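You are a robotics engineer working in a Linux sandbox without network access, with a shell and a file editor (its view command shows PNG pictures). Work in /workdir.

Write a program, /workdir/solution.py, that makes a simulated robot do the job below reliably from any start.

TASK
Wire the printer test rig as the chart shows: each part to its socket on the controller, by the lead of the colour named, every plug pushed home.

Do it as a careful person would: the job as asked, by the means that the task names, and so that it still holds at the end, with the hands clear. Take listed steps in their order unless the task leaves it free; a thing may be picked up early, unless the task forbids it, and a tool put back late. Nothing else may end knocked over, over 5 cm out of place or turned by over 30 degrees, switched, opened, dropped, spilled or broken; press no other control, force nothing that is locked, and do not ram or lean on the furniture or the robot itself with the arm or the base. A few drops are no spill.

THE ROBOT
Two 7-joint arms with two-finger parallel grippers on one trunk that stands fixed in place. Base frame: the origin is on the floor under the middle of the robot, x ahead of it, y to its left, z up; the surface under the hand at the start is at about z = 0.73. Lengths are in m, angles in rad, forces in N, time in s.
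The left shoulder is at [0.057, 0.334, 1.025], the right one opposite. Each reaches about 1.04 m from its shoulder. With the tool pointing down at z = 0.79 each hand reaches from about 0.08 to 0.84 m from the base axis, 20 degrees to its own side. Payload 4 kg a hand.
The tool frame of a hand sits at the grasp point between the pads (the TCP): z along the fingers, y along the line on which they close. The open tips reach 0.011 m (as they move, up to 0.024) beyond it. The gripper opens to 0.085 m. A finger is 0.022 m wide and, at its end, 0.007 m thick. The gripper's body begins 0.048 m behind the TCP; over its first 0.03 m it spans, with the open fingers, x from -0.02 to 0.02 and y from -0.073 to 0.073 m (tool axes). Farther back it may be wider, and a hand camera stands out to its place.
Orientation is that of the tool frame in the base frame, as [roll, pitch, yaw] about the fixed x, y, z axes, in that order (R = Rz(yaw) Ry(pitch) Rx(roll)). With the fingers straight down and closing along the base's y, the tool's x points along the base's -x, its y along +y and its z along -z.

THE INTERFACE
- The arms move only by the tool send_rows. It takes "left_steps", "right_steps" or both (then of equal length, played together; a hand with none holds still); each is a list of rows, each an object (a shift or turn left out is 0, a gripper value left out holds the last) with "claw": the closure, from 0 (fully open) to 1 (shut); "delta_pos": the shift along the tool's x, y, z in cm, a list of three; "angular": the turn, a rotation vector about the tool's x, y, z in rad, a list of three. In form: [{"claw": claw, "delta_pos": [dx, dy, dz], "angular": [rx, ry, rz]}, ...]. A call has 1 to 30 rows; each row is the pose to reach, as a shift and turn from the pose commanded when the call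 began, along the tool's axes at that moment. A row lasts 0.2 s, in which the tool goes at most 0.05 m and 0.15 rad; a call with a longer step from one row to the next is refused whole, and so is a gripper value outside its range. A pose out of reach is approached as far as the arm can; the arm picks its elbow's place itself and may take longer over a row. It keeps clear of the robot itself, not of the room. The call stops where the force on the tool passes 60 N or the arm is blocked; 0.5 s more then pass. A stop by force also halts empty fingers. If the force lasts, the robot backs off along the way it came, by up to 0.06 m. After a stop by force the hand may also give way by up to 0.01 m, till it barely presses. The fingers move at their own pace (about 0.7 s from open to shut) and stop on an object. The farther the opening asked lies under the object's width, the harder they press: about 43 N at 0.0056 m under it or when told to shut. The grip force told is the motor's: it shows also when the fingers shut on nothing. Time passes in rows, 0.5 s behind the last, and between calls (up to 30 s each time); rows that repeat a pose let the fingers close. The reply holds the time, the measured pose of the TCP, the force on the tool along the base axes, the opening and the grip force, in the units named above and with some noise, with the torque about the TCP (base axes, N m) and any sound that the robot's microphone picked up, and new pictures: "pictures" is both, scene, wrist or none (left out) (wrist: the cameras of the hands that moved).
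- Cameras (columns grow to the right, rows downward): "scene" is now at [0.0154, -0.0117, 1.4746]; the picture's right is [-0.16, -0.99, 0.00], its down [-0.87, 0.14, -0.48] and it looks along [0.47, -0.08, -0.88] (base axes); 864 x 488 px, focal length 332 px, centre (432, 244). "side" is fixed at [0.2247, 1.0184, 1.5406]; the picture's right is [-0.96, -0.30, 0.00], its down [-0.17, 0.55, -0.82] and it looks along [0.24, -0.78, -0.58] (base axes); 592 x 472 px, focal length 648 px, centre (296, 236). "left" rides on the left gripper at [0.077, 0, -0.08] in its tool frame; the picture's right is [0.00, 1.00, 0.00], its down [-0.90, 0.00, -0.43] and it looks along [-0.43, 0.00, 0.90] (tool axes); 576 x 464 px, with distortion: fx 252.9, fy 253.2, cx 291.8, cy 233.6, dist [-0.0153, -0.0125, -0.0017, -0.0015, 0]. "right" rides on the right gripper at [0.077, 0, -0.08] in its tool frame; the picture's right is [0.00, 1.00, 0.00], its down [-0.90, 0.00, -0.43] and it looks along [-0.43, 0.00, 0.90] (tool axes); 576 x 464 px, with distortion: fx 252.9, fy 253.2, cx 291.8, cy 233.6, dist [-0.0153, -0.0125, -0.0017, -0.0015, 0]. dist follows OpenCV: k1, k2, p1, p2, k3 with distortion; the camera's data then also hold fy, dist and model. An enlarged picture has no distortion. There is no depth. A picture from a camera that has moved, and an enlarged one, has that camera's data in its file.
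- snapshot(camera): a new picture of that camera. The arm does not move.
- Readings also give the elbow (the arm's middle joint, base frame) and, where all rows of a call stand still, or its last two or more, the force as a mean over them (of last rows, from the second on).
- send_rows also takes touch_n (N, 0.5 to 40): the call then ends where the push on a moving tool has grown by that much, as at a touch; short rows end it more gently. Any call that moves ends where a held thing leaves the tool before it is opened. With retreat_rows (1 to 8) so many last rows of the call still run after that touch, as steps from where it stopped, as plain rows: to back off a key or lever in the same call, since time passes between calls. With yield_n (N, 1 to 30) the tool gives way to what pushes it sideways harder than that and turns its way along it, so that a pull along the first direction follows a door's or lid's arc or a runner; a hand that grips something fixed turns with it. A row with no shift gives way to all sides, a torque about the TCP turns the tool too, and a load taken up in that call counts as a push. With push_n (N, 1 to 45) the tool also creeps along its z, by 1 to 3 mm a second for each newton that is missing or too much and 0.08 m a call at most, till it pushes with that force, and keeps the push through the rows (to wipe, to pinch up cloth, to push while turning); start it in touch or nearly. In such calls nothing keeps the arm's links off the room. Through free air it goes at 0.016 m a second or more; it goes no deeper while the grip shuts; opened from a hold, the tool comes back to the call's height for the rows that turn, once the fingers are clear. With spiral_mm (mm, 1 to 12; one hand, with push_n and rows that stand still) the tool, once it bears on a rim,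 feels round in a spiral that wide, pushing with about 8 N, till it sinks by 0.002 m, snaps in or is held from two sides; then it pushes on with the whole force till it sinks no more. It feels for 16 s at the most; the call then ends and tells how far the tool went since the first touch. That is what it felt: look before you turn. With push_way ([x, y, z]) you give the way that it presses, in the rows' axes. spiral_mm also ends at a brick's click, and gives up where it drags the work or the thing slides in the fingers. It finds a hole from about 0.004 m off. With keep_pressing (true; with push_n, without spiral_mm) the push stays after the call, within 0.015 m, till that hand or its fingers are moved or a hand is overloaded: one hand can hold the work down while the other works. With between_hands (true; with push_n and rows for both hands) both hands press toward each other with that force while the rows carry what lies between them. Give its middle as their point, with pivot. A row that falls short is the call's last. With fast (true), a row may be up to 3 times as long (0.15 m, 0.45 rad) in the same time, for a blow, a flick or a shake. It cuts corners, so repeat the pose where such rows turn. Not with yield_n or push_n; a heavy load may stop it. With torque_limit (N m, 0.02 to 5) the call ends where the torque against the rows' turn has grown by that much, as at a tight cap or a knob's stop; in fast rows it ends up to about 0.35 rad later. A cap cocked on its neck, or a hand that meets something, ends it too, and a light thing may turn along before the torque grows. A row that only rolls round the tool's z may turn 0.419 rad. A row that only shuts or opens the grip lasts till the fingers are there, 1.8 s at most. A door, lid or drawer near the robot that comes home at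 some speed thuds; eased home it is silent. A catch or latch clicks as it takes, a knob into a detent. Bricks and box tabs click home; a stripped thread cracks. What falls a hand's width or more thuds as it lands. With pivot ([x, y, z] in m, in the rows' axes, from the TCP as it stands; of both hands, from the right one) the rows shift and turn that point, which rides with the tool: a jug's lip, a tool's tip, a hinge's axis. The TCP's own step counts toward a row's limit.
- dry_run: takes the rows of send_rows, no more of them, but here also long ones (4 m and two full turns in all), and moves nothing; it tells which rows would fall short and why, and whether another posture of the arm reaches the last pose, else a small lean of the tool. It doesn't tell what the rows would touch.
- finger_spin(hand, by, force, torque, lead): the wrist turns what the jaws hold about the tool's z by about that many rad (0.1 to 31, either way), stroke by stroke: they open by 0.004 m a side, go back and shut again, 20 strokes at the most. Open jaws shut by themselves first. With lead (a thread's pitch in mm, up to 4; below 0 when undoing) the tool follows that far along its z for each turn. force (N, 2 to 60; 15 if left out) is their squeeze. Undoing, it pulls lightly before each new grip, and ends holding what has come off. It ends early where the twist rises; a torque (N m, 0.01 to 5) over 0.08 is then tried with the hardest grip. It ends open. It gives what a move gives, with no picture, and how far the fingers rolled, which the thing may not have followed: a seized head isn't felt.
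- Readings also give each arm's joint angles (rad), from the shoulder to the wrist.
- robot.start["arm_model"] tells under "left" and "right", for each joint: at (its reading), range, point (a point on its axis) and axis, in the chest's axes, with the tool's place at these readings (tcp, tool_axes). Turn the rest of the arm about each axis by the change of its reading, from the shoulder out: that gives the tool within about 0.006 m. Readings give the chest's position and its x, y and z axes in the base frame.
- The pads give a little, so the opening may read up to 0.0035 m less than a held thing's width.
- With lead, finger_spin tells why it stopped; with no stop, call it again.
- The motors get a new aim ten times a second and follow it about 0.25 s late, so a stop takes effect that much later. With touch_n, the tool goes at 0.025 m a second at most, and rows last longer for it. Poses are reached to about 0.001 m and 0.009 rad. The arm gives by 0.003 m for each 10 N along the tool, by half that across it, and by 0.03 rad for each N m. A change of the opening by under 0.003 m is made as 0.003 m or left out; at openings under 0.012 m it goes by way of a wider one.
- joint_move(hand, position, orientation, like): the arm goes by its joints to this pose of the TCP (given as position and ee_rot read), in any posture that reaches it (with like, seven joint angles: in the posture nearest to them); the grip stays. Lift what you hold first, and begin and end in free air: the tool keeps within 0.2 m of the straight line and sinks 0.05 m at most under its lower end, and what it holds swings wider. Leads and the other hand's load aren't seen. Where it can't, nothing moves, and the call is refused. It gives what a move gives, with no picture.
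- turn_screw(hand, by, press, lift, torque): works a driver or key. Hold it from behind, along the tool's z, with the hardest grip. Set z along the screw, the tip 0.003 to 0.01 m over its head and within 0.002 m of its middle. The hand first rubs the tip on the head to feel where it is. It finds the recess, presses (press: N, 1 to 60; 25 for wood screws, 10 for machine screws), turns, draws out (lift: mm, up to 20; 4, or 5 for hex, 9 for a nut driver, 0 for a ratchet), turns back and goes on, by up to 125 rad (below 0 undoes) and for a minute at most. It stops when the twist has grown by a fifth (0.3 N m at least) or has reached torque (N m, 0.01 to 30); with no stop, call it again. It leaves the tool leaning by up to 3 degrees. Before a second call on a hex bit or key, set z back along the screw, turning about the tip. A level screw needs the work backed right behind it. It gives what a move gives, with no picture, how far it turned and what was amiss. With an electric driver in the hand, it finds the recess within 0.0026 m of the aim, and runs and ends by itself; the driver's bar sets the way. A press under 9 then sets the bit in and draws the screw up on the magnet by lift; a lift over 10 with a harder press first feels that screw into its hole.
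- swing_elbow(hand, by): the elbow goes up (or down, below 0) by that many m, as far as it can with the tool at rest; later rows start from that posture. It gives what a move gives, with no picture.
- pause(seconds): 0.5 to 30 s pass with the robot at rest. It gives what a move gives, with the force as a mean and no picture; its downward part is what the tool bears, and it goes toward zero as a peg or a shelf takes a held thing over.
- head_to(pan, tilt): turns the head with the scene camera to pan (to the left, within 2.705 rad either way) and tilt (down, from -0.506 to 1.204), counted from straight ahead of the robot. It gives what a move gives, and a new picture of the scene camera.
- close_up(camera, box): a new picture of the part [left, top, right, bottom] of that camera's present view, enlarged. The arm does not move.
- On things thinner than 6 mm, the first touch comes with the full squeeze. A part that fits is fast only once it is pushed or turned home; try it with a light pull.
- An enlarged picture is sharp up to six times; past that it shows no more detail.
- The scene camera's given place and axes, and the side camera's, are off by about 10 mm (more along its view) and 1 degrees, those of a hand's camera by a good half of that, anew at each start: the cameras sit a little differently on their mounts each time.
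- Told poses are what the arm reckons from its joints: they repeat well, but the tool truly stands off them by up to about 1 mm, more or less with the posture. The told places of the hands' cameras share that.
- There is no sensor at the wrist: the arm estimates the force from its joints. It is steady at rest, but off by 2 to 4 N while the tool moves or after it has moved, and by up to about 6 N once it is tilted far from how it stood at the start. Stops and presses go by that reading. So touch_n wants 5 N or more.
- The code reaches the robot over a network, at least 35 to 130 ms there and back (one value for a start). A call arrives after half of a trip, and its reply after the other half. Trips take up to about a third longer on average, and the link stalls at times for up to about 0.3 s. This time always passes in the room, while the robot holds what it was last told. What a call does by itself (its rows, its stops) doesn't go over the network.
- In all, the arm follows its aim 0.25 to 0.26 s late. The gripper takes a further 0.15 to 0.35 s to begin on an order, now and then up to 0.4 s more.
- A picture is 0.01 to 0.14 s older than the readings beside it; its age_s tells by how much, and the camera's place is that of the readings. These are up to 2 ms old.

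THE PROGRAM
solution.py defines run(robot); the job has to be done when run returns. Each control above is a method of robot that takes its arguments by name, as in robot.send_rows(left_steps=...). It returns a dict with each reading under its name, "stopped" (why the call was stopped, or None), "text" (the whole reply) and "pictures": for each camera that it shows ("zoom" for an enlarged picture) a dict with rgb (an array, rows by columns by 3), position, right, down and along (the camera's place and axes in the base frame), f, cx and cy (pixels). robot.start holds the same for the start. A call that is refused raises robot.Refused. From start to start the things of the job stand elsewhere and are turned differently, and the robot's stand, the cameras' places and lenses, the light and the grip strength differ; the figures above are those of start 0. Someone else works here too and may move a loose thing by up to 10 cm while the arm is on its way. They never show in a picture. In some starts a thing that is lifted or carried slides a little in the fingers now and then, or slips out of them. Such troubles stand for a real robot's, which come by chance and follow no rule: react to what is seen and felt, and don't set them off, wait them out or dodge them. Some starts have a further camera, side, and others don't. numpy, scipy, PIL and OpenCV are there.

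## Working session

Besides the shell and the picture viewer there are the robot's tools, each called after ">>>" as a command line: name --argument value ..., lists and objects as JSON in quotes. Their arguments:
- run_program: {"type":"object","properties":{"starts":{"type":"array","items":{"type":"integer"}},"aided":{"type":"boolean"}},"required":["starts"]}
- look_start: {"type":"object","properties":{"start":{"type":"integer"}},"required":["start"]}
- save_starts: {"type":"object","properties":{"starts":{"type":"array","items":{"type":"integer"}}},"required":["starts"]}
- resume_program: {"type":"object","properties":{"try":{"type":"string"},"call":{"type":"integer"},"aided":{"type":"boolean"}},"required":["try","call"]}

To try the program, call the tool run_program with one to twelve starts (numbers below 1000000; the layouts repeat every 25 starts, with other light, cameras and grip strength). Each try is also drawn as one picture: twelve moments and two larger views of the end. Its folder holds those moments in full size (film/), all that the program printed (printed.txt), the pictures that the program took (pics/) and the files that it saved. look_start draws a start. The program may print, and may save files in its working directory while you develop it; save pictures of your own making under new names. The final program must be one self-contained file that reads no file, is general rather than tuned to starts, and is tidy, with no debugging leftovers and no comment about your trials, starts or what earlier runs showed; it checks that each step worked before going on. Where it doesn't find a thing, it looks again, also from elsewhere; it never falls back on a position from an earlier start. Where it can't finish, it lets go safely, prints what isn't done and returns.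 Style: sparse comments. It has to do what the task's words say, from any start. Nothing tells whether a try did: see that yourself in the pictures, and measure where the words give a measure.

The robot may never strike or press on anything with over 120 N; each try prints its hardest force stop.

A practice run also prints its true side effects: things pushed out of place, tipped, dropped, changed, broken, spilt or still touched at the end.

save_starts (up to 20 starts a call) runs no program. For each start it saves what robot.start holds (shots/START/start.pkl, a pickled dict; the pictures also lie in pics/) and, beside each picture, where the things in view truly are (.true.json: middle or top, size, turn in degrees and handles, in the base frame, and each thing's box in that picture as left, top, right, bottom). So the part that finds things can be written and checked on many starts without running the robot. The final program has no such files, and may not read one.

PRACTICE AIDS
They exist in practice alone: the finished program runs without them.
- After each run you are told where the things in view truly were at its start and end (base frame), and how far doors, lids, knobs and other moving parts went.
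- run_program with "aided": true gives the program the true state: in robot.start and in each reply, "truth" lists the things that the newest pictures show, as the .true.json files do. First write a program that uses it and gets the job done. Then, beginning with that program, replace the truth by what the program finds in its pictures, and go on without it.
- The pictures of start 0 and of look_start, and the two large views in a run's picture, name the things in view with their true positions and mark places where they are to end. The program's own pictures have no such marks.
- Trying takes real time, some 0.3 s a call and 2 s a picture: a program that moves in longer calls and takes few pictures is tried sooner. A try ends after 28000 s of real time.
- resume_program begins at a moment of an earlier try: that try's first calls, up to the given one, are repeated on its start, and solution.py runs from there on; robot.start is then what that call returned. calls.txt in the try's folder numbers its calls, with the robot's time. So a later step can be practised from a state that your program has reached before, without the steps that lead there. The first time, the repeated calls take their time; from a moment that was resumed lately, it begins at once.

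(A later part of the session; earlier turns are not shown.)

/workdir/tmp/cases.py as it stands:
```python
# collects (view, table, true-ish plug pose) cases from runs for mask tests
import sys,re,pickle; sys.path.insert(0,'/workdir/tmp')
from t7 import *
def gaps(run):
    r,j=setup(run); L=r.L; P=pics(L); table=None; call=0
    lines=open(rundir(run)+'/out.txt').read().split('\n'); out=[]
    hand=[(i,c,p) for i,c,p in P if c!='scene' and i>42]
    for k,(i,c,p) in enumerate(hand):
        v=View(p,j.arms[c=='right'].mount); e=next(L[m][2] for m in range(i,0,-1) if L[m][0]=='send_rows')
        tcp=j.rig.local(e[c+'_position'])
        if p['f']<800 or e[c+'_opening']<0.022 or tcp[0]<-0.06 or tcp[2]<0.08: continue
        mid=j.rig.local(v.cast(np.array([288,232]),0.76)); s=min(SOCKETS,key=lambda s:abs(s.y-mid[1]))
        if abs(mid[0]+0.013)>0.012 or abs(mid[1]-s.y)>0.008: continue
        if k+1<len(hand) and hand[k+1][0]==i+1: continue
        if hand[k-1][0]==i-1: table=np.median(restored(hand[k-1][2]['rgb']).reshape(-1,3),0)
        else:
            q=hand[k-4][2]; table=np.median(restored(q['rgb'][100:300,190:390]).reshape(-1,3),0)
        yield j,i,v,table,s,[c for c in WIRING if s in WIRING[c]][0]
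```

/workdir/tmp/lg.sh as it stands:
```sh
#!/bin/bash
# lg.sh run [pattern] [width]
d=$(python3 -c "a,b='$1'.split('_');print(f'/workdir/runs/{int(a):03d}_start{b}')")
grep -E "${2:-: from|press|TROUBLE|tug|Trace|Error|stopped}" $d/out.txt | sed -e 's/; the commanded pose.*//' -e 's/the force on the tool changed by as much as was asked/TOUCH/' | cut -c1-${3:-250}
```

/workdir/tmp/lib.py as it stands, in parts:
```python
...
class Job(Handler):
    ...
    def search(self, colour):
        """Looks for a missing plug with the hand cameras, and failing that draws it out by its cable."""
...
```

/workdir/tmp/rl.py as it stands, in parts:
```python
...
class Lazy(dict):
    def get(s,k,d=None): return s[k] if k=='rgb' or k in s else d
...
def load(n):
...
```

```bash
cd /workdir; for d in runs/01[4-9]_* runs/021_*; do awk -v d=$(basename $d) '/  pick /{ if ($0 !~ /0\.007\] h/) {show=5; print d, substr($0,1,150)} else show=0; next} show>0 && /grip open|line up|press|lay|TROUBLE/ {print "      ", substr($0,1,130); show--}' $d/out.txt; done | head -150
```

```text
014_start5   pick orange [-0.086  0.167] h 0.39 side False score 0.93 room [0.06 0.06] [0.06 0.06] left lean 0.0 twist 0.00
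         grip open 0.0182 tips 0.002 err [-0.3  0.4 -0.7] F [0.74 0.33 1.75] offset [-0.4  0.3 -0.7] score 0.74 dh -0.025
014_start5   pick orange [-0.123  0.236] h -0.04 side False score 0.94 room [0.06 0.06] [0.06 0.06] left lean 0.0 twist 0.00
         grip open 0.0182 tips 0.002 err [0.6 0.  0.2] F [-0.42 -0.56  0.99] offset [0.2 0.1 0.2] score 0.77 dh -0.002
014_start5   pick red [-0.083  0.031] h -0.06 side False score 0.94 room [0.053 0.03 ] [0.054 0.027] right lean 0.0 twist 0.00
         grip open 0.0182 tips 0.002 err [-0.7 -0.   0.5] F [ 1.16 -0.07  0.52] offset [-0.7  0.2  0.5] score 0.77 dh 0.011
         line up controller X seen True hole [-1.2 -0.2  0. ] slid [-0.6  0.1 -0.  -0.1  3.8] share 0.85
         press controller X True 0.6/-1 2.6/-1 3.8/2 5.6/5 8.3/6 8.8/9 9.0/12 9.8/14 10.3/16 14.5/12 [-12.  -2.   1.] [ 0.  -0.3  0.4]
014_start5   pick red [-0.055  0.093] h 0.04 side False score 0.94 room [0.06 0.06] [0.06 0.06] left lean 0.0 twist 0.00
         grip open 0.0182 tips 0.002 err [-0.3  0.2  0. ] F [2.65 1.15 2.94] offset [-0.8 -0.  -0. ] score 0.76 dh 0.000
         line up X motor seen False hole [0. 0. 0.] slid [-0.2  0.1  0.   0.1 -0.5] share 0.84
         press X motor True -0.4/-0 1.8/-0 2.6/2 3.3/5 4.0/7 4.9/9 7.6/9 8.0/12 8.6/14 8.7/17 9.8/19 9.9/22 13.7/19 [-19.   3.   4.] [0. 
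014_start5   pick blue [-0.081 -0.01 ] h 0.19 side False score 0.95 room [0.06 0.06] [0.06 0.06] left lean 0.1 twist 0.00
         grip open 0.0182 tips 0.002 err [ 0.8 -0.5  0.7] F [2.53 1.76 1.34] offset [ 0.4 -0.2  0.7] score 0.76 dh -0.003
         line up controller FAN seen True hole [ 0.2 -0.2  0. ] slid [-0.1  0.   0.  -0.5  1.5] share 0.78
         press controller FAN True -0.1/1 1.7/2 2.4/5 3.2/7 4.1/10 4.4/13 5.5/15 5.7/16 6.2/19 6.9/22 7.3/25 11.5/21 [-21.   4.   4.] [0.
014_start5   pick blue [-0.061 -0.082] h -0.54 side False score 0.95 room [0.06 0.06] [0.06 0.06] left lean 0.2 twist 0.00
         grip open 0.0182 tips 0.002 err [-0.4  0.1  0.3] F [1.5  2.15 4.28] offset [-0.9 -0.8  0.3] score 0.82 dh -0.002
         line up fan seen True hole [-0.2  0.2  0. ] slid [ 0.  -0.4  0.  -1.  -2. ] share 0.74
         press fan True -0.6/0 1.4/-0 2.8/1 3.9/4 5.4/8 6.5/11 8.8/10 10.3/10 [-10.   1.   3.] [0.  0.  0.1]
014_start5   pick purple [-0.145  0.129] h 0.95 side False score 0.82 room [0.019 0.06 ] [0.021 0.01 ] right lean 0.0 twist 0.00
         grip open 0.0188 tips 0.0055 err [-0.2  0.4  0.7] F [ 0.77 -0.44  0.72] offset [-0.1  0.7  0.7] score 0.64 dh -0.023
         line up controller FEED seen True hole [-0.7 -0.2  0. ] slid [ 0.4  0.3  0.  -0.5  7. ] share 0.81
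         press controller FEED True -0.2/-1 1.5/1 1.6/4 4.3/3 4.6/11 4.6/13 4.8/18 4.9/21 5.0/24 5.2/28 5.7/31 15.5/16 [-16.  -2.   2.] [
014_start5   pick purple [-0.135 -0.131] h -0.92 side False score 0.95 room [0.06 0.06] [0.06 0.06] right lean 0.0 twist 0.00
         grip open 0.0182 tips 0.002 err [-0.2  0.1  0.1] F [1.05 0.44 1.04] offset [-0.4 -0.4  0.1] score 0.83 dh 0.004
         line up feed motor seen True hole [ 0.1 -0.   0. ] slid [ 0.  -0.4  0.   0.   3.4] share 0.90
         press feed motor True -0.2/-0 1.8/-1 2.8/1 4.0/3 7.2/6 7.6/8 8.5/11 9.2/12 12.9/12 [-12.   1.   4.] [0.  0.1 0.4]
014_start5   pick yellow [-0.107 -0.297] h 0.53 side False score 0.92 room [0.06 0.06] [0.06 0.06] right lean 0.0 twist 0.00
         grip open 0.0182 tips 0.002 err [-0.3 -0.4  0. ] F [-1.31  0.05  0.78] offset [-0.6  0.6 -0. ] score 0.75 dh -0.007
         line up Z motor seen True hole [-0.1  0.1  0. ] slid [ 0.9  0.   0.  -0.2 -3.1] share 0.76
         press Z motor True 0.2/0 1.8/1 3.0/3 6.7/5 7.6/8 8.2/10 10.9/9 12.5/9 [-9. -0.  1.] [ 0.   0.  -0.1]
014_start5   pick yellow [-0.065 -0.341] h -0.74 side False score 0.92 room [0.06 0.06] [0.06 0.06] right lean 0.0 twist 0.00
         grip open 0.0182 tips 0.002 err [-0.  -0.6 -0.2] F [ 0.42 -1.23  2.46] offset [ 0.4 -0.1 -0.2] score 0.80 dh 0.008
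         line up controller Z seen True hole [-0.6 -0.2  0. ] slid [ 0.2 -0.5  0.  -0.2  0.6] share 0.78
         press controller Z True -0.3/1 1.6/1 2.9/3 3.9/5 6.2/4 6.9/7 7.4/9 7.9/13 8.7/14 8.8/17 13.0/13 [-13.  -3.   1.] [ 0.  -0.6  0.5
014_start5   pick orange [-0.168  0.16 ] h -0.09 side False score 0.93 room [0.06 0.06] [0.059 0.06 ] right lean 0.0 twist 0.00
         grip open 0.0182 tips 0.002 err [ 0.3 -0.1  0. ] F [-0.06 -0.44  0.68] offset [ 0.1  0.2 -0. ] score 0.82 dh 0.008
014_start5   pick orange [-0.165  0.211] h 1.08 side False score 0.93 room [0.06 0.06] [0.06 0.04] left lean 0.0 twist 0.00
         grip open 0.0182 tips 0.002 err [ 0.4 -0.2  0.5] F [1.52 1.73 3.05] offset [0.2 1.4 0.5] score 0.68 dh -0.042
014_start5   pick orange [-0.141 -0.015] h 0.33 side False score 0.92 room [0.039 0.06 ] [0.043 0.06 ] right lean 0.0 twist 0.00
         grip open 0.0182 tips 0.002 err [ 0.   0.2 -0.1] F [-0.08 -0.4  -0.1 ] offset [-0.2  0.6 -0.1] score 0.75 dh -0.003
         line up controller HEAT seen True hole [-0.6 -0.2  0. ] slid [ 0.2  0.4  0.  -0.4  2.2] share 0.78
         press controller HEAT True -0.4/-2 1.5/0 2.3/3 3.4/6 4.1/7 5.3/9 5.8/13 6.3/16 6.8/19 7.2/22 11.1/17 [-17.  -1.   4.] [ 0.  -0.2
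014_start5   pick orange [-0.16   0.038] h 1.18 side False score 0.92 room [0.06 0.06] [0.06 0.06] right lean 0.0 twist 0.00
         grip open 0.0182 tips 0.002 err [ 0.  -0.2 -0.4] F [-0.32 -0.86  1.66] offset [-0.1  0.2 -0.4] score 0.72 dh -0.030
         line up heater seen True hole [-0.3  0.2  0. ] slid [ 1.3  0.3  0.  -0.2  2.4] share 0.84
         press heater True -0.8/1 0.5/4 1.7/7 2.5/10 3.7/11 4.2/15 4.6/17 5.3/23 5.7/26 9.8/21 [-21.   3.   2.] [0.  0.  0.7]
014_start5   pick green [-0.097  0.346] h -0.33 side False score 0.94 room [0.06 0.06] [0.06 0.06] left lean 0.0 twist 0.00
         grip open 0.0182 tips 0.002 err [-0.3 -0.   0.7] F [1.44 0.26 4.59] offset [-0.6 -0.7  0.7] score 0.84 dh 0.010
         line up Y motor seen True hole [-2.6 -0.1  0. ] slid [ 0.8 -0.7 -0.   0.  -3.8] share 0.87
         press Y motor True -0.2/-0 1.9/0 3.5/0 5.4/5 8.1/5 8.7/8 9.2/10 9.8/13 12.0/14 15.0/12 [-12.   4.   2.] [0.  1.5 0.5]
014_start5   pick green [-0.074  0.377] h 0.90 side False score 0.94 room [0.06 0.06] [0.06 0.06] left lean 0.2 twist 0.00
         grip open 0.0182 tips 0.002 err [-0.2 -0.4 -0.3] F [1.71 1.47 2.17] offset [-0.4  1.2 -0.3] score 0.73 dh -0.036
         line up controller Y seen True hole [ 1.1 -0.1  0. ] slid [ 0.2  1.6  0.  -0.8 -3.1] share 0.80
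         press controller Y True -0.3/0 1.4/1 2.3/4 3.3/6 4.1/7 6.7/8 7.3/11 7.7/13 8.4/16 8.8/18 12.7/13 [-13.   0.   1.] [0.  0.2 0.6]
014_start9   pick orange [-0.104  0.222] h -0.14 side False score 0.92 room [0.06 0.06] [0.06 0.06] right lean -0.3 twist 0.00
         grip open 0.018 tips 0.002 err [-0.2  0.4 -0.2] F [-0.19 -0.94  1.7 ] offset [ 0.3  0.8 -0.2] score 0.90 dh 0.019
014_start9   pick orange [-0.127  0.146] h 0.29 side False score 0.91 room [0.06  0.034] [0.06  0.033] right lean -0.45 twist 0.00
         grip open 0.018 tips 0.002 err [-0.  -0.3  0. ] F [-0.68 -0.98  1.78] offset [0.3 0.5 0. ] score 0.91 dh 0.009
014_start9   pick red [-0.132  0.099] h 0.15 side False score 0.93 room [0.06 0.06] [0.06 0.06] right lean -0.15 twist 0.00
         grip open 0.018 tips 0.002 err [0.3 0.5 0. ] F [-1.01 -2.54 -0.01] offset [-0.3  0.5  0. ] score 0.89 dh 0.010
014_start9   pick red [-0.088  0.22 ] h 0.05 side False score 0.89 room [0.06 0.06] [0.06 0.06] right lean 0.0 twist 0.00
         grip open 0.018 tips 0.002 err [-0.4  0.7  0. ] F [-0.23 -0.86  1.94] offset [ 0.2  0.3 -0. ] score 0.85 dh 0.007
         line up X motor seen True hole [-0.1  0.5  0. ] slid [ 0.2 -0.  -0.   0.6  3.1] share 0.83
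         press X motor False -0.0/1 1.6/1 3.4/1 5.1/8 5.3/11 5.5/14 6.1/17 6.3/19 6.5/21 7.2/24 7.4/26 8.0/30 8.3/32 8.6/32 8.7/32 8.9/33
014_start9   pick red [-0.112  0.06 ] h -0.97 side False score 0.93 room [0.06 0.06] [0.06 0.06] left lean -0.3 twist 0.00
         grip open 0.018 tips 0.002 err [ 0.6 -0.1  0.2] F [ 1.8  -0.74  0.  ] offset [-0.4 -0.5  0.2] score 0.82 dh 0.016
014_start9   pick red [-0.067  0.213] h 0.75 side False score 0.93 room [0.06 0.06] [0.06 0.06] right lean -0.3 twist 0.00
         grip open 0.018 tips 0.002 err [-0.2  1.1  0.3] F [-0.6  -1.49  1.33] offset [-0.2 -0.3  0.3] score 0.77 dh 0.009
014_start9   pick red [-0.138  0.04 ] h -0.23 side False score 0.59 room [0.06 0.06] [0.06  0.015] left lean -0.3 twist 0.00
         grip open 0.018 tips 0.0055 err [ 0.3 -0.3 -0.1] F [ 1.05 -0.06  0.19] offset [-1.3 -0.  -0.1] score 0.61 dh 0.033
014_start9   pick red [-0.094  0.12 ] h -0.09 side False score 0.89 room [0.06  0.052] [0.06  0.051] right lean -0.15 twist 0.00
         grip open 0.018 tips 0.002 err [0.3 0.5 0.1] F [-0.53  0.26  2.24] offset [-0.2  0.5  0.1] score 0.90 dh 0.010
014_start9   pick red [-0.09   0.121] h -0.07 side False score 0.90 room [0.06  0.054] [0.06  0.052] right lean -0.15 twist 0.00
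         grip open 0.018 tips 0.002 err [ 0.5 -0.6 -0.3] F [-0.47 -2.44  2.04] offset [-0.2  0.5 -0.3] score 0.90 dh 0.009
014_start9   pick red [-0.091  0.121] h -0.06 side False score 0.89 room [0.06  0.054] [0.06  0.052] right lean -0.15 twist 0.00
         grip open 0.018 tips 0.002 err [ 0.1  0.1 -0.5] F [-0.72 -1.23  3.24] offset [-0.1  0.7 -0.5] score 0.91 dh 0.004
014_start9   pick red [-0.09   0.121] h -0.06 side False score 0.89 room [0.06  0.055] [0.06  0.054] right lean -0.15 twist 0.00
         grip open 0.018 tips 0.002 err [-0.4  0.5 -0.2] F [-1.48 -2.22  1.61] offset [ 0.9  0.4 -0.2] score 0.91 dh 0.010
014_start9   pick red [-0.091  0.12 ] h -0.03 side False score 0.92 room [0.06  0.055] [0.06  0.053] right lean -0.15 twist 0.00
         grip open 0.018 tips 0.002 err [-0.6  0.6  0.1] F [-0.05 -0.13  1.12] offset [0.8 0.6 0.1] score 0.88 dh 0.023
014_start9   pick red [-0.092  0.055] h -0.08 side False score 0.92 room [0.054 0.06 ] [0.055 0.06 ] right lean -0.15 twist 0.00
         grip open 0.018 tips 0.002 err [ 0.1 -0.1  0. ] F [-0.98 -1.14  2.16] offset [0.3 0.6 0. ] score 0.90 dh 0.010
014_start9   pick red [-0.089  0.039] h 0.02 side False score 0.93 room [0.06  0.056] [0.06  0.055] right lean -0.15 twist 0.00
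         grip open 0.018 tips 0.002 err [-0.2  0.2 -0.5] F [-2.46 -1.23  1.01] offset [ 0.3  0.6 -0.5] score 0.89 dh 0.015
014_start9   pick red [-0.089  0.04 ] h 0.01 side False score 0.93 room [0.06  0.056] [0.06  0.055] right lean -0.15 twist 0.00
         grip open 0.018 tips 0.002 err [0.4 0.  0.1] F [-0.69 -1.52 -0.06] offset [-0.3  0.4  0.1] score 0.89 dh 0.014
014_start9   pick red [-0.09  0.04] h 0.02 side False score 0.93 room [0.06  0.056] [0.06  0.055] right lean -0.15 twist 0.00
         grip open 0.018 tips 0.002 err [-0.  -0.3  0. ] F [-0.67 -1.31  2.05] offset [0.3 0.8 0. ] score 0.88 dh 0.016
014_start9   pick red [-0.09  0.04] h 0.02 side False score 0.94 room [0.06  0.056] [0.06  0.055] right lean -0.15 twist 0.00
         grip open 0.018 tips 0.002 err [0.2 0.8 0. ] F [-1.27 -0.77  0.47] offset [-0.   0.5  0. ] score 0.88 dh 0.019
014_start9   pick red [-0.09  0.04] h 0.02 side False score 0.93 room [0.06  0.056] [0.06  0.055] right lean -0.15 twist 0.00
         grip open 0.018 tips 0.002 err [ 0.1  0.4 -0.3] F [ 0.2  -2.83  1.04] offset [-0.1  0.5 -0.3] score 0.89 dh 0.010
014_start9   pick red [-0.089  0.039] h 0.02 side False score 0.94 room [0.06  0.055] [0.06  0.054] right lean -0.15 twist 0.00
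         grip open 0.018 tips 0.002 err [ 0.4 -0.2 -0.6] F [ 0.39 -1.59  1.92] offset [-0.5  0.3 -0.6] score 0.88 dh 0.014
014_start9   pick red [-0.09   0.039] h 0.02 side False score 0.93 room [0.06  0.055] [0.06  0.054] right lean -0.15 twist 0.00
         grip open 0.018 tips 0.002 err [0.1 0.1 0.2] F [-0.3  -1.75 -1.08] offset [0.4 0.4 0.2] score 0.90 dh 0.013
014_start9   pick red [-0.09   0.039] h 0.02 side False score 0.94 room [0.06  0.055] [0.06  0.054] right lean -0.15 twist 0.00
         grip open 0.018 tips 0.002 err [ 0.1 -0.   0. ] F [-1.83 -1.81  2.39] offset [-0.1  0.6  0. ] score 0.89 dh 0.017
014_start9   pick red [-0.09   0.039] h 0.02 side False score 0.93 room [0.06  0.056] [0.06  0.055] right lean -0.15 twist 0.00
         grip open 0.018 tips 0.002 err [-0.5 -0.9 -0.6] F [ 0.15 -1.39  2.29] offset [ 1.1  0.7 -0.6] score 0.89 dh 0.014
014_start9   pick red [-0.09  0.04] h 0.02 side False score 0.93 room [0.06  0.057] [0.06  0.056] right lean -0.15 twist 0.00
         grip open 0.018 tips 0.002 err [ 0.2 -0.2  0.5] F [-1.55 -1.84 -0.27] offset [0.3 0.7 0.5] score 0.90 dh 0.008
014_start9   pick red [-0.09   0.039] h 0.02 side False score 0.93 room [0.06  0.056] [0.06  0.055] right lean -0.15 twist 0.00
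         grip open 0.018 tips 0.002 err [ 0.7 -0.2 -0.1] F [-0.24 -0.87  0.21] offset [-0.7  0.5 -0.1] score 0.88 dh 0.017
014_start9   pick red [-0.089  0.039] h 0.02 side False score 0.93 room [0.06  0.056] [0.06  0.055] right lean -0.15 twist 0.00
         grip open 0.018 tips 0.002 err [0.2 1.  0.2] F [ 0.31 -2.25  2.1 ] offset [0.1 0.4 0.2] score 0.89 dh 0.014
014_start9   pick red [-0.09   0.039] h 0.03 side False score 0.94 room [0.06  0.056] [0.06  0.055] right lean -0.15 twist 0.00
         grip open 0.018 tips 0.002 err [0.1 0.5 0.4] F [-2.91 -1.43 -0.59] offset [0.1 0.3 0.4] score 0.88 dh 0.019
014_start9   pick red [-0.09  0.04] h 0.04 side False score 0.93 room [0.06  0.057] [0.06  0.056] right lean -0.15 twist 0.00
         grip open 0.018 tips 0.002 err [ 0.2 -0.3  0.1] F [-0.3  -1.11  1.09] offset [0.1 0.6 0.1] score 0.88 dh 0.016
014_start9   pick red [-0.09  0.04] h 0.02 side False score 0.93 room [0.06  0.057] [0.06  0.056] right lean -0.15 twist 0.00
         grip open 0.018 tips 0.002 err [ 0.2 -0.7 -0.5] F [-1.29 -0.45 -0.21] offset [ 0.1  0.6 -0.5] score 0.89 dh 0.015
014_start9   pick red [-0.09  0.04] h 0.03 side False score 0.93 room [0.06  0.057] [0.06  0.056] right lean -0.15 twist 0.00
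         grip open 0.018 tips 0.002 err [-0.1 -0.4  0. ] F [-1.37 -0.17  0.89] offset [0.1 0.8 0. ] score 0.89 dh 0.016
014_start9   pick red [-0.09  0.04] h 0.02 side False score 0.93 room [0.06  0.057] [0.06  0.056] right lean -0.15 twist 0.00
         grip open 0.018 tips 0.002 err [-0.3  0.  -0.4] F [-0.8  -0.28  0.52] offset [ 0.3  0.3 -0.4] score 0.90 dh 0.016
014_start9   pick red [-0.09   0.039] h 0.03 side False score 0.93 room [0.06  0.056] [0.06  0.055] right lean -0.15 twist 0.00
         grip open 0.018 tips 0.002 err [ 0.   0.  -0.3] F [-1.19  0.16 -0.52] offset [-0.1  0.5 -0.3] score 0.89 dh 0.014
014_start9   pick red [-0.09  0.04] h 0.02 side False score 0.93 room [0.06  0.057] [0.06  0.056] right lean -0.15 twist 0.00
         grip open 0.018 tips 0.002 err [0.  0.1 0.8] F [-0.73 -1.71  0.43] offset [0.1 0.6 0.8] score 0.89 dh 0.014
014_start9   pick red [-0.09   0.039] h 0.02 side False score 0.93 room [0.06  0.056] [0.06  0.055] right lean -0.15 twist 0.00
         grip open 0.018 tips 0.002 err [-0.2  0.4  0.2] F [-1.35 -0.63  1.02] offset [0.3 0.5 0.2] score 0.89 dh 0.015
014_start9   pick red [-0.089  0.039] h 0.02 side False score 0.93 room [0.06  0.056] [0.06  0.055] right lean -0.15 twist 0.00
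         grip open 0.018 tips 0.002 err [-0.3 -0.5 -0.2] F [-1.53  0.12  2.12] offset [ 0.5  0.6 -0.2] score 0.90 dh 0.008
014_start9   pick red [-0.09   0.039] h 0.02 side False score 0.93 room [0.06  0.056] [0.06  0.055] right lean -0.15 twist 0.00
         grip open 0.018 tips 0.002 err [ 0.  -0.1  0.1] F [-0.91 -1.75  1.64] offset [-0.2  0.5  0.1] score 0.89 dh 0.005
014_start9   pick red [-0.09   0.039] h 0.02 side False score 0.93 room [0.06  0.056] [0.06  0.055] right lean -0.15 twist 0.00
         grip open 0.018 tips 0.002 err [ 0.3 -0.3  0.4] F [-1.3   0.12  1.77] offset [-0.2  0.5  0.4] score 0.88 dh 0.017
014_start9   pick red [-0.09  0.04] h 0.02 side False score 0.93 room [0.059 0.056] [0.06  0.055] right lean -0.15 twist 0.00
         grip open 0.018 tips 0.002 err [ 0.1 -0.1 -0.2] F [-0.05 -1.4   0.47] offset [ 0.1  0.3 -0.2] score 0.89 dh 0.011
014_start9   pick red [-0.09  0.04] h 0.03 side False score 0.93 room [0.06  0.056] [0.06  0.055] right lean -0.15 twist 0.00
         grip open 0.018 tips 0.002 err [-0.1 -0.4 -0.3] F [-1.61 -1.84  1.34] offset [ 0.4  0.4 -0.3] score 0.89 dh 0.017
014_start9   pick red [-0.09   0.039] h 0.03 side False score 0.93 room [0.06  0.056] [0.06  0.055] right lean -0.15 twist 0.00
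         grip open 0.018 tips 0.002 err [-0.3 -0.4  0.4] F [-0.62 -1.04  0.8 ] offset [0.4 0.6 0.4] score 0.89 dh 0.012
014_start9   pick red [-0.09  0.04] h 0.03 side False score 0.94 room [0.059 0.056] [0.06  0.055] right lean -0.15 twist 0.00
         grip open 0.018 tips 0.002 err [ 0.2 -0.3 -0.3] F [-1.47 -1.35  2.71] offset [-0.2  0.5 -0.3] score 0.88 dh 0.017
014_start9   pick red [-0.09   0.039] h 0.03 side False score 0.93 room [0.059 0.056] [0.06  0.055] right lean -0.15 twist 0.00
         grip open 0.018 tips 0.002 err [-0.1  0.6  0.3] F [-1.2  -0.8   2.76] offset [0.1 0.4 0.3] score 0.88 dh 0.019
014_start9   pick red [-0.09   0.039] h 0.03 side False score 0.93 room [0.058 0.056] [0.06  0.055] right lean -0.15 twist 0.00
         grip open 0.018 tips 0.002 err [-0.1  0.4  0.2] F [-0.82 -1.35  0.99] offset [0.1 0.4 0.2] score 0.89 dh 0.018
014_start9   pick red [-0.09  0.04] h 0.03 side False score 0.93 room [0.058 0.056] [0.059 0.055] right lean -0.15 twist 0.00
         grip open 0.018 tips 0.002 err [0.2 1.  0.2] F [-1.26 -1.56  1.83] offset [-0.6  0.4  0.2] score 0.90 dh 0.011
014_start9   pick red [-0.09   0.039] h 0.02 side False score 0.93 room [0.059 0.056] [0.06  0.055] right lean -0.15 twist 0.00
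         grip open 0.018 tips 0.002 err [-0.2 -0.4  0.4] F [-2.37 -0.66 -0.17] offset [0.3 0.4 0.4] score 0.90 dh 0.015
014_start9   pick red [-0.085  0.109] h 0.05 side False score 0.94 room [0.06 0.06] [0.06  0.057] right lean 0.0 twist 0.00
         grip open 0.018 tips 0.002 err [ 0.3  0.7 -0.1] F [-1.1   0.63  1.73] offset [-0.1  0.8 -0.1] score 0.86 dh 0.014
014_start9   pick red [-0.089  0.039] h 0.02 side False score 0.94 room [0.047 0.055] [0.05  0.054] right lean -0.15 twist 0.00
         grip open 0.018 tips 0.002 err [ 0.4 -0.1 -0.2] F [-1.53  0.18  1.7 ] offset [-0.2  0.5 -0.2] score 0.88 dh 0.015
```

```bash
cd /workdir; tmp/lg.sh 21_55 ': from|TROUBLE|tug|Trace|press|pick|grip |line up|gap|INJECT' 220 | sed -n 91,135p
```

```text
  pick purple [-0.045 -0.039  0.007] h 0.76 p 0.00 r 0.00 score 0.94 room [0.06 0.06] [0.06 0.06] right lean 0.1 twist -0.20
  grip open 0.0179 F [-1.9   0.07 -0.19] offset [-3.5 -0.1 19.5] score 0.87 dh 0.023
  line up controller FEED seen True hole [ 1.3 -0.1  0. ] slid [ 0.4  0.4 -0.  -0.1 11.4] share 0.86
  press True 1.6/0 2.2/3 3.2/7 3.9/9 6.6/9 7.0/12 7.4/15 7.5/17 8.8/19 8.8/23 8.9/26 13.0/22 [-22.  -3.   6.] [15.  -0.3 -0.3] [ 0.  -1.   2.1] -0.026
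  gap controller FEED -1.3 0.2 0.92
yellow: from [-0.107 -0.296] to Z motor cost 3.26 call 611 order yog
  pick yellow [-0.109 -0.297  0.007] h 0.53 p 0.03 r 0.01 score 0.94 room [0.06 0.06] [0.06 0.06] right lean 0.0 twist -0.38
  grip open 0.0179 F [ 0.92 -0.09  1.51] offset [-4.8 -0.3 19.6] score 0.78 dh 0.012
  line up Z motor seen True hole [-0.1  0.5  0. ] slid [ 0.2  0.6 -0.   0.  10. ] share 0.75
  press True 1.9/1 2.7/3 3.7/5 4.6/8 7.2/7 7.5/9 8.5/14 9.0/16 13.2/14 [-14.  -3.   2.] [15.2 -1.3 -0.7] [ 0.  -0.9  0.1] -0.014
  gap Z motor 0.3 0.1 0.57
yellow: from [-0.068 -0.338] to controller Z cost 1.26 call 645 order yog
  pick yellow [-0.073 -0.335  0.013] h -0.75 p -0.39 r -0.45 score 0.83 room [0.06 0.06] [0.06 0.06] right lean 0.0 twist 0.00
  grip open 0.0179 F [ 0.04 -0.73 -0.23] offset [-6.  -1.4 21.6] score 0.43 dh -0.014
  line up controller Z seen True hole [ 1.1 -0.1  0. ] slid [ 0.5 -0.5 -0.  -0.2  6.4] share 0.49
  press False -0.9/7 -1.1/11 -1.0/12 -1.0/16 [-16.  -1.   3.] [ 1.   0.4 -1.2] [0.  0.  0.2] -0.02
  press False -0.7/5 -0.8/8 -0.7/11 -0.9/13 [-13.  -1.   2.] [ 1.1  0.9 -1.4] [0. 0. 0.] -0.024
  press False -0.5/5 -0.5/10 -0.5/14 [-14.  -2.   4.] [ 1.5  0.4 -1.3] [ 0.  -0.   0.1] -0.012
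  press False -0.6/5 -0.5/9 -0.7/12 -0.7/14 [-14.  -1.   2.] [ 1.3  0.6 -1.1] [0. 0. 0.] -0.016
  press False -0.0/4 0.0/8 -0.3/11 -0.3/14 [-14.  -4.   3.] [ 1.7  0.8 -1.5] [ 0.  -0.   0.1] -0.021
  press False 0.1/3 0.3/7 0.3/11 0.2/15 [-15.  -2.   4.] [ 2.2  0.7 -1.3] [0.  0.  0.3] -0.021
  press False -0.3/4 -0.3/8 -0.7/11 -0.7/14 [-14.  -0.   2.] [ 1.3  0.8 -2.8] [0.  0.  0.1] -0.02
TROUBLE the yellow plug did not go into the controller Z socket call 735 
yellow: from [-0.063 -0.338] to controller Z cost 1.26 call 739 order yog
  pick yellow [-0.067 -0.335  0.01 ] h -0.81 p 0.32 r 0.01 score 0.93 room [0.06 0.06] [0.06 0.06] right lean 0.0 twist -0.00
  grip open 0.0179 F [-0.19  2.44  2.01] offset [-10.   -1.5  16.6] score 0.55 dh 0.003
  line up controller Z seen True hole [ 0.6 -0.3  0. ] slid [ 1.6 -0.9  0.  -0.6  7.7] share 0.77
  press True 1.8/-1 3.1/1 4.2/4 6.5/5 6.7/6 6.9/10 7.6/14 8.0/16 8.6/19 8.7/21 8.9/26 12.9/23 [-23.  -3.   6.] [14.9  0.4 -0.5] [ 0.  -0.4  1.3] -0.036
  gap controller Z 0.3 -0.2 0.84
orange: from [-0.179  0.151] to [-0.23  0.  ] cost 4.61 call 777 order og
  pick orange [-0.177  0.152  0.007] h -0.16 p 0.00 r 0.00 score 0.91 room [0.06 0.06] [0.06 0.06] right lean 0.0 twist 0.00
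  grip open 0.0179 F [-0.34  0.08  0.57] offset [-2.1 -1.2 19.5] score 0.86 dh 0.033
orange: from [-0.219  0.186] to [-0.21   0.075] cost 3.61 call 797 order og
  pick orange [-0.218  0.187  0.007] h 0.64 p 0.00 r 0.00 score 0.93 room [0.06 0.06] [0.06 0.06] left lean 0.0 twist 0.00
  grip open 0.0179 F [-0.02  0.42  0.67] offset [-1.5 -0.6 19.1] score 0.75 dh 0.020
orange: from [-0.227 -0.002] to controller HEAT cost 2.56 call 817 order og
  pick orange [-0.227 -0.002  0.007] h -0.20 p 0.00 r 0.00 score 0.88 room [0.06 0.06] [0.06 0.06] right lean 0.0 twist 0.00
  grip open 0.0179 F [0.52 1.05 1.96] offset [-1.1 -0.9 19. ] score 0.73 dh 0.026
  line up controller HEAT seen True hole [ 0.3 -0.1  0. ] slid [ 0.   0.2 -0.  -0.1  3.5] share 0.77
  press True 1.6/2 2.5/4 2.8/7 3.8/9 4.7/12 5.1/15 5.3/17 5.9/21 5.9/24 6.5/27 10.8/22 [-22.  -5.   5.] [12.8 -0.3  0.2] [ 0.  -0.7  2.8] -0.035
  gap controller HEAT -0.5 -0.2 0.53
orange: from [-0.185  0.079] to heater cost 1.93 call 854 order og
  pick orange [-0.184  0.078  0.007] h 1.48 p 0.00 r 0.00 score 0.82 room [0.06 0.06] [0.06 0.06] right lean 0.0 twist -0.38
  grip open 0.0179 F [-0.25  1.46  0.28] offset [-4.   0.4 19.5] score 0.64 dh -0.025
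  line up heater seen True hole [-1.  -0.5  0. ] slid [ 0.1  0.9  0.  -0.1  5.1] share 0.73
```

```bash
cd /workdir; cat > tmp/st.py <<'EOF'
import re,glob,sys,numpy as np
num=r'-?\d+\.?\d*(?:e-?\d+)?'
for d in sorted(glob.glob('runs/01[6-9]_*')+glob.glob('runs/02[1-9]_*')):
    if len(sys.argv)>1 and not any(d.startswith('runs/0'+a) for a in sys.argv[1:]): continue
    try: L=[l for l in open(d+'/out.txt') if not l.startswith('   #')]
    except: continue
    for i,l in enumerate(L):
        odd=False
        m=re.match(r'  pick (\w+) \[(.*?)\] h \S+ p (\S+) r (\S+) score (\S+)',l)
        if m:
            z=float(m[2].split()[2]); odd= z>0.0085 or abs(float(m[3]))>0.08 or float(m[5])<0.8
            txt=f'{m[1]} z {z} p {m[3]} r {m[4]} s {m[5]}'
            rest=[]
            for k in L[i+1:i+12]:
                if ': from' in k: break
                if 'grip open' in k: rest.append(re.sub(r'F \[.*?\] |  grip |dh.*\n','',k))
                if 'line up' in k:
                    s=re.search(r'slid \[(.*?)\] share (\S+)',k); v=[float(x) for x in s[1].split()]
                    rest.append(f'slid {v[0]} {v[1]} sh {s[2]}'); odd|= abs(v[0])>2.2
                if '  press' in k: rest.append(k.split()[1][0])
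                if '  lay' in k: rest.append('lay')
                if 'TROUBLE' in k: rest.append('TR')
            if odd: print(d[5:].replace('start',''),txt,'|',' '.join(rest))
EOF
python3 tmp/st.py | cut -c1-170; ls shots | head -3; python3 -c "
import json,glob
f=sorted(glob.glob('shots/*/pics/*scene*.true.json'))[0]; d=json.load(open(f)); 
for t in (d if isinstance(d,list) else d.get('things',d)): print(str(t)[:110])" | head -40
```

```text
017_1 yellow z 0.007 p 0.00 r 0.00 s 0.74 | open 0.0179 offset [-3.7  0.9 21.8] score 0.59  slid 0.9 0.5 sh 0.70 T
017_1 orange z 0.012 p -0.18 r 1.80 s 0.79 | open 0.0 offset [ 4.8 -0.3 26.6] score 0.00  TR
017_1 orange z 0.007 p 0.00 r 0.00 s 0.77 | open 0.0179 offset [-1.4 -0.4 24.5] score 0.68  TR
017_9 orange z 0.009 p 0.00 r 1.57 s 0.92 | open 0.0139 offset [-5.  -0.3 25.9] score 0.78  slid 0.1 -0.8 sh 0.85 T
018_1 yellow z 0.01 p -0.24 r 0.08 s 0.83 | open 0.0179 offset [ 2.8 -0.  18.7] score 0.63 
018_1 yellow z 0.011 p -0.02 r 0.00 s 0.94 | open 0.0179 offset [-5.7  0.1 21.4] score 0.49  slid 1.0 -0.0 sh 0.69 T
018_1 orange z 0.01 p 0.28 r 0.01 s 0.86 | open 0.0179 offset [-9.3 -0.5 20.1] score 0.78  TR
018_1 orange z 0.014 p 0.60 r 1.64 s 0.72 | open 0.0179 offset [-9.4 -0.1 18. ] score 0.65  TR
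019_1 orange z 0.008 p 0.11 r -0.00 s 0.95 | open 0.0179 offset [-6.7  0.2 19.5] score 0.60  slid 1.3 0.1 sh 0.76 T
019_10 orange z 0.011 p 0.04 r 2.07 s 0.95 | open 0.014 offset [-5.5  0.5 19.6] score 0.92  lay
019_3 yellow z 0.01 p 0.32 r 0.03 s 0.79 | open 0.0181 offset [-9.2  0.4 17.3] score 0.79  slid -0.4 -0.5 sh 0.81 F F T
019_3 yellow z 0.007 p 0.00 r 0.00 s 0.71 | open 0.0181 offset [-1.5  0.1 19.4] score 0.79  slid 0.1 -0.9 sh 0.74 T
019_4 yellow z 0.025 p 0.71 r 1.55 s 0.79 | TR
019_4 yellow z 0.008 p -0.02 r 0.05 s 0.77 | open 0.0181 offset [-0.9  0.4 19.6] score 0.68  slid 0.1 0.1 sh 0.80 T
019_4 orange z 0.024 p 0.61 r 1.55 s 0.82 | TR
019_4 orange z 0.007 p 0.00 r 0.00 s 0.74 | open 0.0181 offset [-5.1 -0.1 23.7] score 0.71  slid 0.1 -0.6 sh 0.77 T
019_4 orange z 0.008 p -0.12 r 0.00 s 0.75 | open 0.0181 offset [-4.2 -1.  20.6] score 0.56  slid 0.3 -0.8 sh 0.70 F T
021_11 red z 0.015 p -0.10 r -0.02 s 0.95 | open 0.0179 offset [-9.7 -0.3 20.9] score 0.48  slid 1.0 -1.1 sh 0.56 F TR
021_11 green z 0.015 p -0.05 r 0.01 s 0.95 | open 0.0179 offset [-9.8  0.5 21.4] score 0.54  slid 0.1 0.0 sh 0.53 F TR
021_11 green z 0.015 p -0.05 r 0.01 s 0.95 | open 0.0179 offset [-10.4   0.8  20.7] score 0.55  slid 0.4 0.0 sh 0.55 F TR
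021_11 blue z 0.018 p 0.16 r 0.13 s 0.95 | open 0.0179 offset [-6.   0.5 19. ] score 0.85  TR
021_11 blue z 0.009 p 0.21 r 0.00 s 0.95 | open 0.0179 offset [-4.3  0.4 20.8] score 0.92  slid 0.6 -0.2 sh 0.75 T
021_27 red z 0.013 p -0.09 r -0.03 s 0.95 | open 0.0179 offset [-7.3  0.9 19.9] score 0.53  TR
021_27 green z 0.012 p 0.33 r 0.43 s 0.83 | TR
021_27 green z 0.009 p 0.21 r -0.01 s 0.95 | open 0.0179 offset [-9.4 -0.2 21.4] score 0.93  slid 0.3 0.5 sh 0.88 TR
021_55 red z 0.015 p -0.10 r -0.02 s 0.94 | open 0.0179 offset [-9.2 -0.1 21.1] score 0.51  slid 0.5 -0.4 sh 0.61 F TR
021_55 blue z 0.015 p 0.01 r 0.05 s 0.95 | open 0.0179 offset [-9.2  0.3 19.7] score 0.54  slid -0.1 0.0 sh 0.50 F TR
021_55 yellow z 0.013 p -0.39 r -0.45 s 0.83 | open 0.0179 offset [-6.  -1.4 21.6] score 0.43  slid 0.5 -0.5 sh 0.49 F F F F F F F
021_55 yellow z 0.01 p 0.32 r 0.01 s 0.93 | open 0.0179 offset [-10.   -1.5  16.6] score 0.55  slid 1.6 -0.9 sh 0.77 T
021_82 red z 0.018 p -0.11 r -0.02 s 0.94 | open 0.0182 offset [-2.5 -0.3 21.1] score 0.81  slid 0.0 -0.2 sh 0.83 T
021_82 yellow z 0.011 p 0.30 r -0.09 s 0.95 | open 0.0182 offset [-10.9   0.3  15.8] score 0.65  slid 0.6 0.4 sh 0.70 T
0
1
10
{'name': 'blue test lead', 'centre': [0.53, -0.053, 0.733], 'corners': [[0.607, -0.093, 0.737], [0.608, -0.017
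{'name': 'blue lead plug', 'centre': [0.629, -0.017, 0.737], 'size': [0.018, 0.014, 0.044], 'yaw': -91.0, 'til
{'name': 'blue lead plug', 'centre': [0.627, -0.093, 0.737], 'size': [0.018, 0.014, 0.044], 'yaw': -91.0, 'til
{'name': 'red test lead', 'centre': [0.476, 0.11, 0.733], 'corners': [[0.545, 0.058, 0.737], [0.56, 0.132, 0.7
{'name': 'red lead plug', 'centre': [0.582, 0.128, 0.737], 'size': [0.018, 0.014, 0.047], 'yaw': -101.0, 'tilt
{'name': 'red lead plug', 'centre': [0.567, 0.053, 0.737], 'size': [0.018, 0.014, 0.047], 'yaw': -101.0, 'tilt
{'name': 'green test lead', 'centre': [0.426, 0.314, 0.733], 'corners': [[0.39, 0.273, 0.732], [0.512, 0.305, 
{'name': 'green lead plug', 'centre': [0.507, 0.384, 0.737], 'size': [0.018, 0.014, 0.047], 'yaw': -70.0, 'til
{'name': 'green lead plug', 'centre': [0.533, 0.313, 0.737], 'size': [0.018, 0.014, 0.047], 'yaw': -70.0, 'til
{'name': 'yellow test lead', 'centre': [0.516, -0.3, 0.733], 'corners': [[0.588, -0.348, 0.737], [0.598, -0.27
{'name': 'yellow lead plug', 'centre': [0.62, -0.275, 0.737], 'size': [0.018, 0.014, 0.047], 'yaw': -97.0, 'ti
{'name': 'yellow lead plug', 'centre': [0.61, -0.351, 0.737], 'size': [0.018, 0.014, 0.047], 'yaw': -97.0, 'ti
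{'name': 'purple test lead', 'centre': [0.5, -0.185, 0.733], 'corners': [[0.572, -0.231, 0.737], [0.581, -0.15
{'name': 'purple lead plug', 'centre': [0.603, -0.158, 0.737], 'size': [0.018, 0.014, 0.047], 'yaw': -97.0, 't
{'name': 'purple lead plug', 'centre': [0.595, -0.234, 0.737], 'size': [0.018, 0.014, 0.047], 'yaw': -97.0, 't
{'name': 'orange test lead', 'centre': [0.437, 0.224, 0.733], 'corners': [[0.39, 0.192, 0.732], [0.514, 0.185,
```

```bash
cd /workdir; python3 -c "
import json,glob
f=sorted(glob.glob('shots/*/pics/*scene*.true.json'))[0]; d=json.load(open(f)); 
for t in (d if isinstance(d,list) else d.get('things',d))[16:]: print({k:v for k,v in t.items() if k in('name','centre','size','fixed','loose')}, [k for k in t if k not in('name','centre','size','yaw','box','corners')])" | cut -c1-170 | head -30; cat tmp/mk.py tmp/ev.py | head -60
```

```text
# collect light-weight test cases from runs into tmp/cases.pkl
import sys,pickle,os; sys.path.insert(0,'/workdir/tmp')
from cases import *
from t10 import picks
from t16 import holds
C=pickle.load(open('/workdir/tmp/cases.pkl','rb')) if os.path.exists('/workdir/tmp/cases.pkl') else {}
def pv(v): return dict(rgb=cv2.imencode('.png',v.rgb)[1],f=v.f,centre=v.centre,axes=v.axes,position=v.position)
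for run in sys.argv[1:]:
    out=dict(picks=[],gaps=[])
    for j,i,plug,v0,v1,table,near in picks(run):
        ps=[p for p in near.plugs[plug.colour] if apart(p,plug)<0.03]
        out['picks'].append((i,tuple(ps[0] if ps else plug),pv(v0),pv(v1),table))
    for j,i,v,table,s,c in gaps(run): out['gaps'].append((i,pv(v),table,tuple(s),c))
    out['rig']=(*j.rig.origin[:2],j.rig.heading); C[run]=out; print(run,len(out['picks']),len(out['gaps']))
pickle.dump(C,open('/workdir/tmp/cases.pkl','wb'))
# ev.py libname runs... : scores on the cached cases
import sys,pickle,importlib; sys.path.insert(0,'/workdir/tmp')
import cv2,numpy as np
from rl import sheet
C=pickle.load(open('/workdir/tmp/cases.pkl','rb'))
def mv(lib,d):
    v=lib.View.__new__(lib.View); v.__dict__.update(d); v.rgb=cv2.imdecode(d['rgb'],1); return v
def run(lib,r,only=None):
    c=C[r]; rig=lib.Rig(*c['rig']); lib.print=lambda *a,**k:log.append(a[0]); out={}
    for i,p,v0,v1,table in c['picks']:
        if only and p[0][0] not in only: continue
        a=lib.fit_plug(mv(lib,v0),rig,table,lib.Plug(*p)); b=lib.fit_plug(mv(lib,v1),rig,table,a)
        out['p',i]=(p[0][0],a,b)
    for i,v,table,s,col in c['gaps']:
        if only and col[0] not in only: continue
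        log=[]; lib.gap_at(mv(lib,v),rig,table,lib.Socket(*s),col)
        out['g',i]=(col[0],[float(x) for x in log[0].split()[-3:]] if log else [0,0,0])
    return out
if __name__=='__main__':
    import lib,lib_old,os
    only=sys.argv[1]; old=pickle.load(open('/workdir/tmp/old.pkl','rb')) if os.path.exists('/workdir/tmp/old.pkl') else {}
    f=lambda b:f'{b.score*100:.0f}'+(f'(z{b.position[2]*1000:.0f} p{b.pitch:.1f} r{b.roll:.1f})' if b.pitch or b.roll else '')
    for r in sys.argv[2:] or C:
        if r not in old: old[r]=run(lib_old,r); pickle.dump(old,open('/workdir/tmp/old.pkl','wb'))
        new=run(lib,r,only); o=old[r]; s=[]
        for k,n in new.items():
            if k[0]=='p':
                d=np.linalg.norm(n[2].position-o[k][2].position)*1000
                if min(n[1].score,n[2].score,o[k][1].score,o[k][2].score)<0.8 or d>0.7 or n[2].pitch or n[2].roll: s.append(f'{n[0]}{k[1]} {f(o[k][1])}/{f(o[k][2])}>{f(n[1])}/{f(n[2])}')
            elif min(n[1][2],o[k][1][2])<0.72 or abs(n[1][0]-o[k][1][0])>0.5: s.append(f'G{n[0]}{k[1]} {o[k][1][0]}/{o[k][1][2]}>{n[1][0]}/{n[1][2]}')
        print(r,' | '.join(s),flush=True)
```

```bash
cd /workdir; python3 -c "
import json,glob
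for f in sorted(glob.glob('shots/[01]/pics/*scene*.true.json')):
  d=json.load(open(f)); L=(d if isinstance(d,list) else d.get('things',d)); print(f,len(L),[t['name'] for t in L if 'lead' not in t['name']])"; ls runs/021_start55; head -c 600 runs/021_start55/printed.txt
```

```text
shots/0/pics/000_scene.true.json 16 []
shots/1/pics/000_scene.true.json 16 []
calls.txt
film
film.png
log.pkl
out.txt
pics
printed.txt
solution.py
seated 12 proud 0 setbacks 9 steps 29
```

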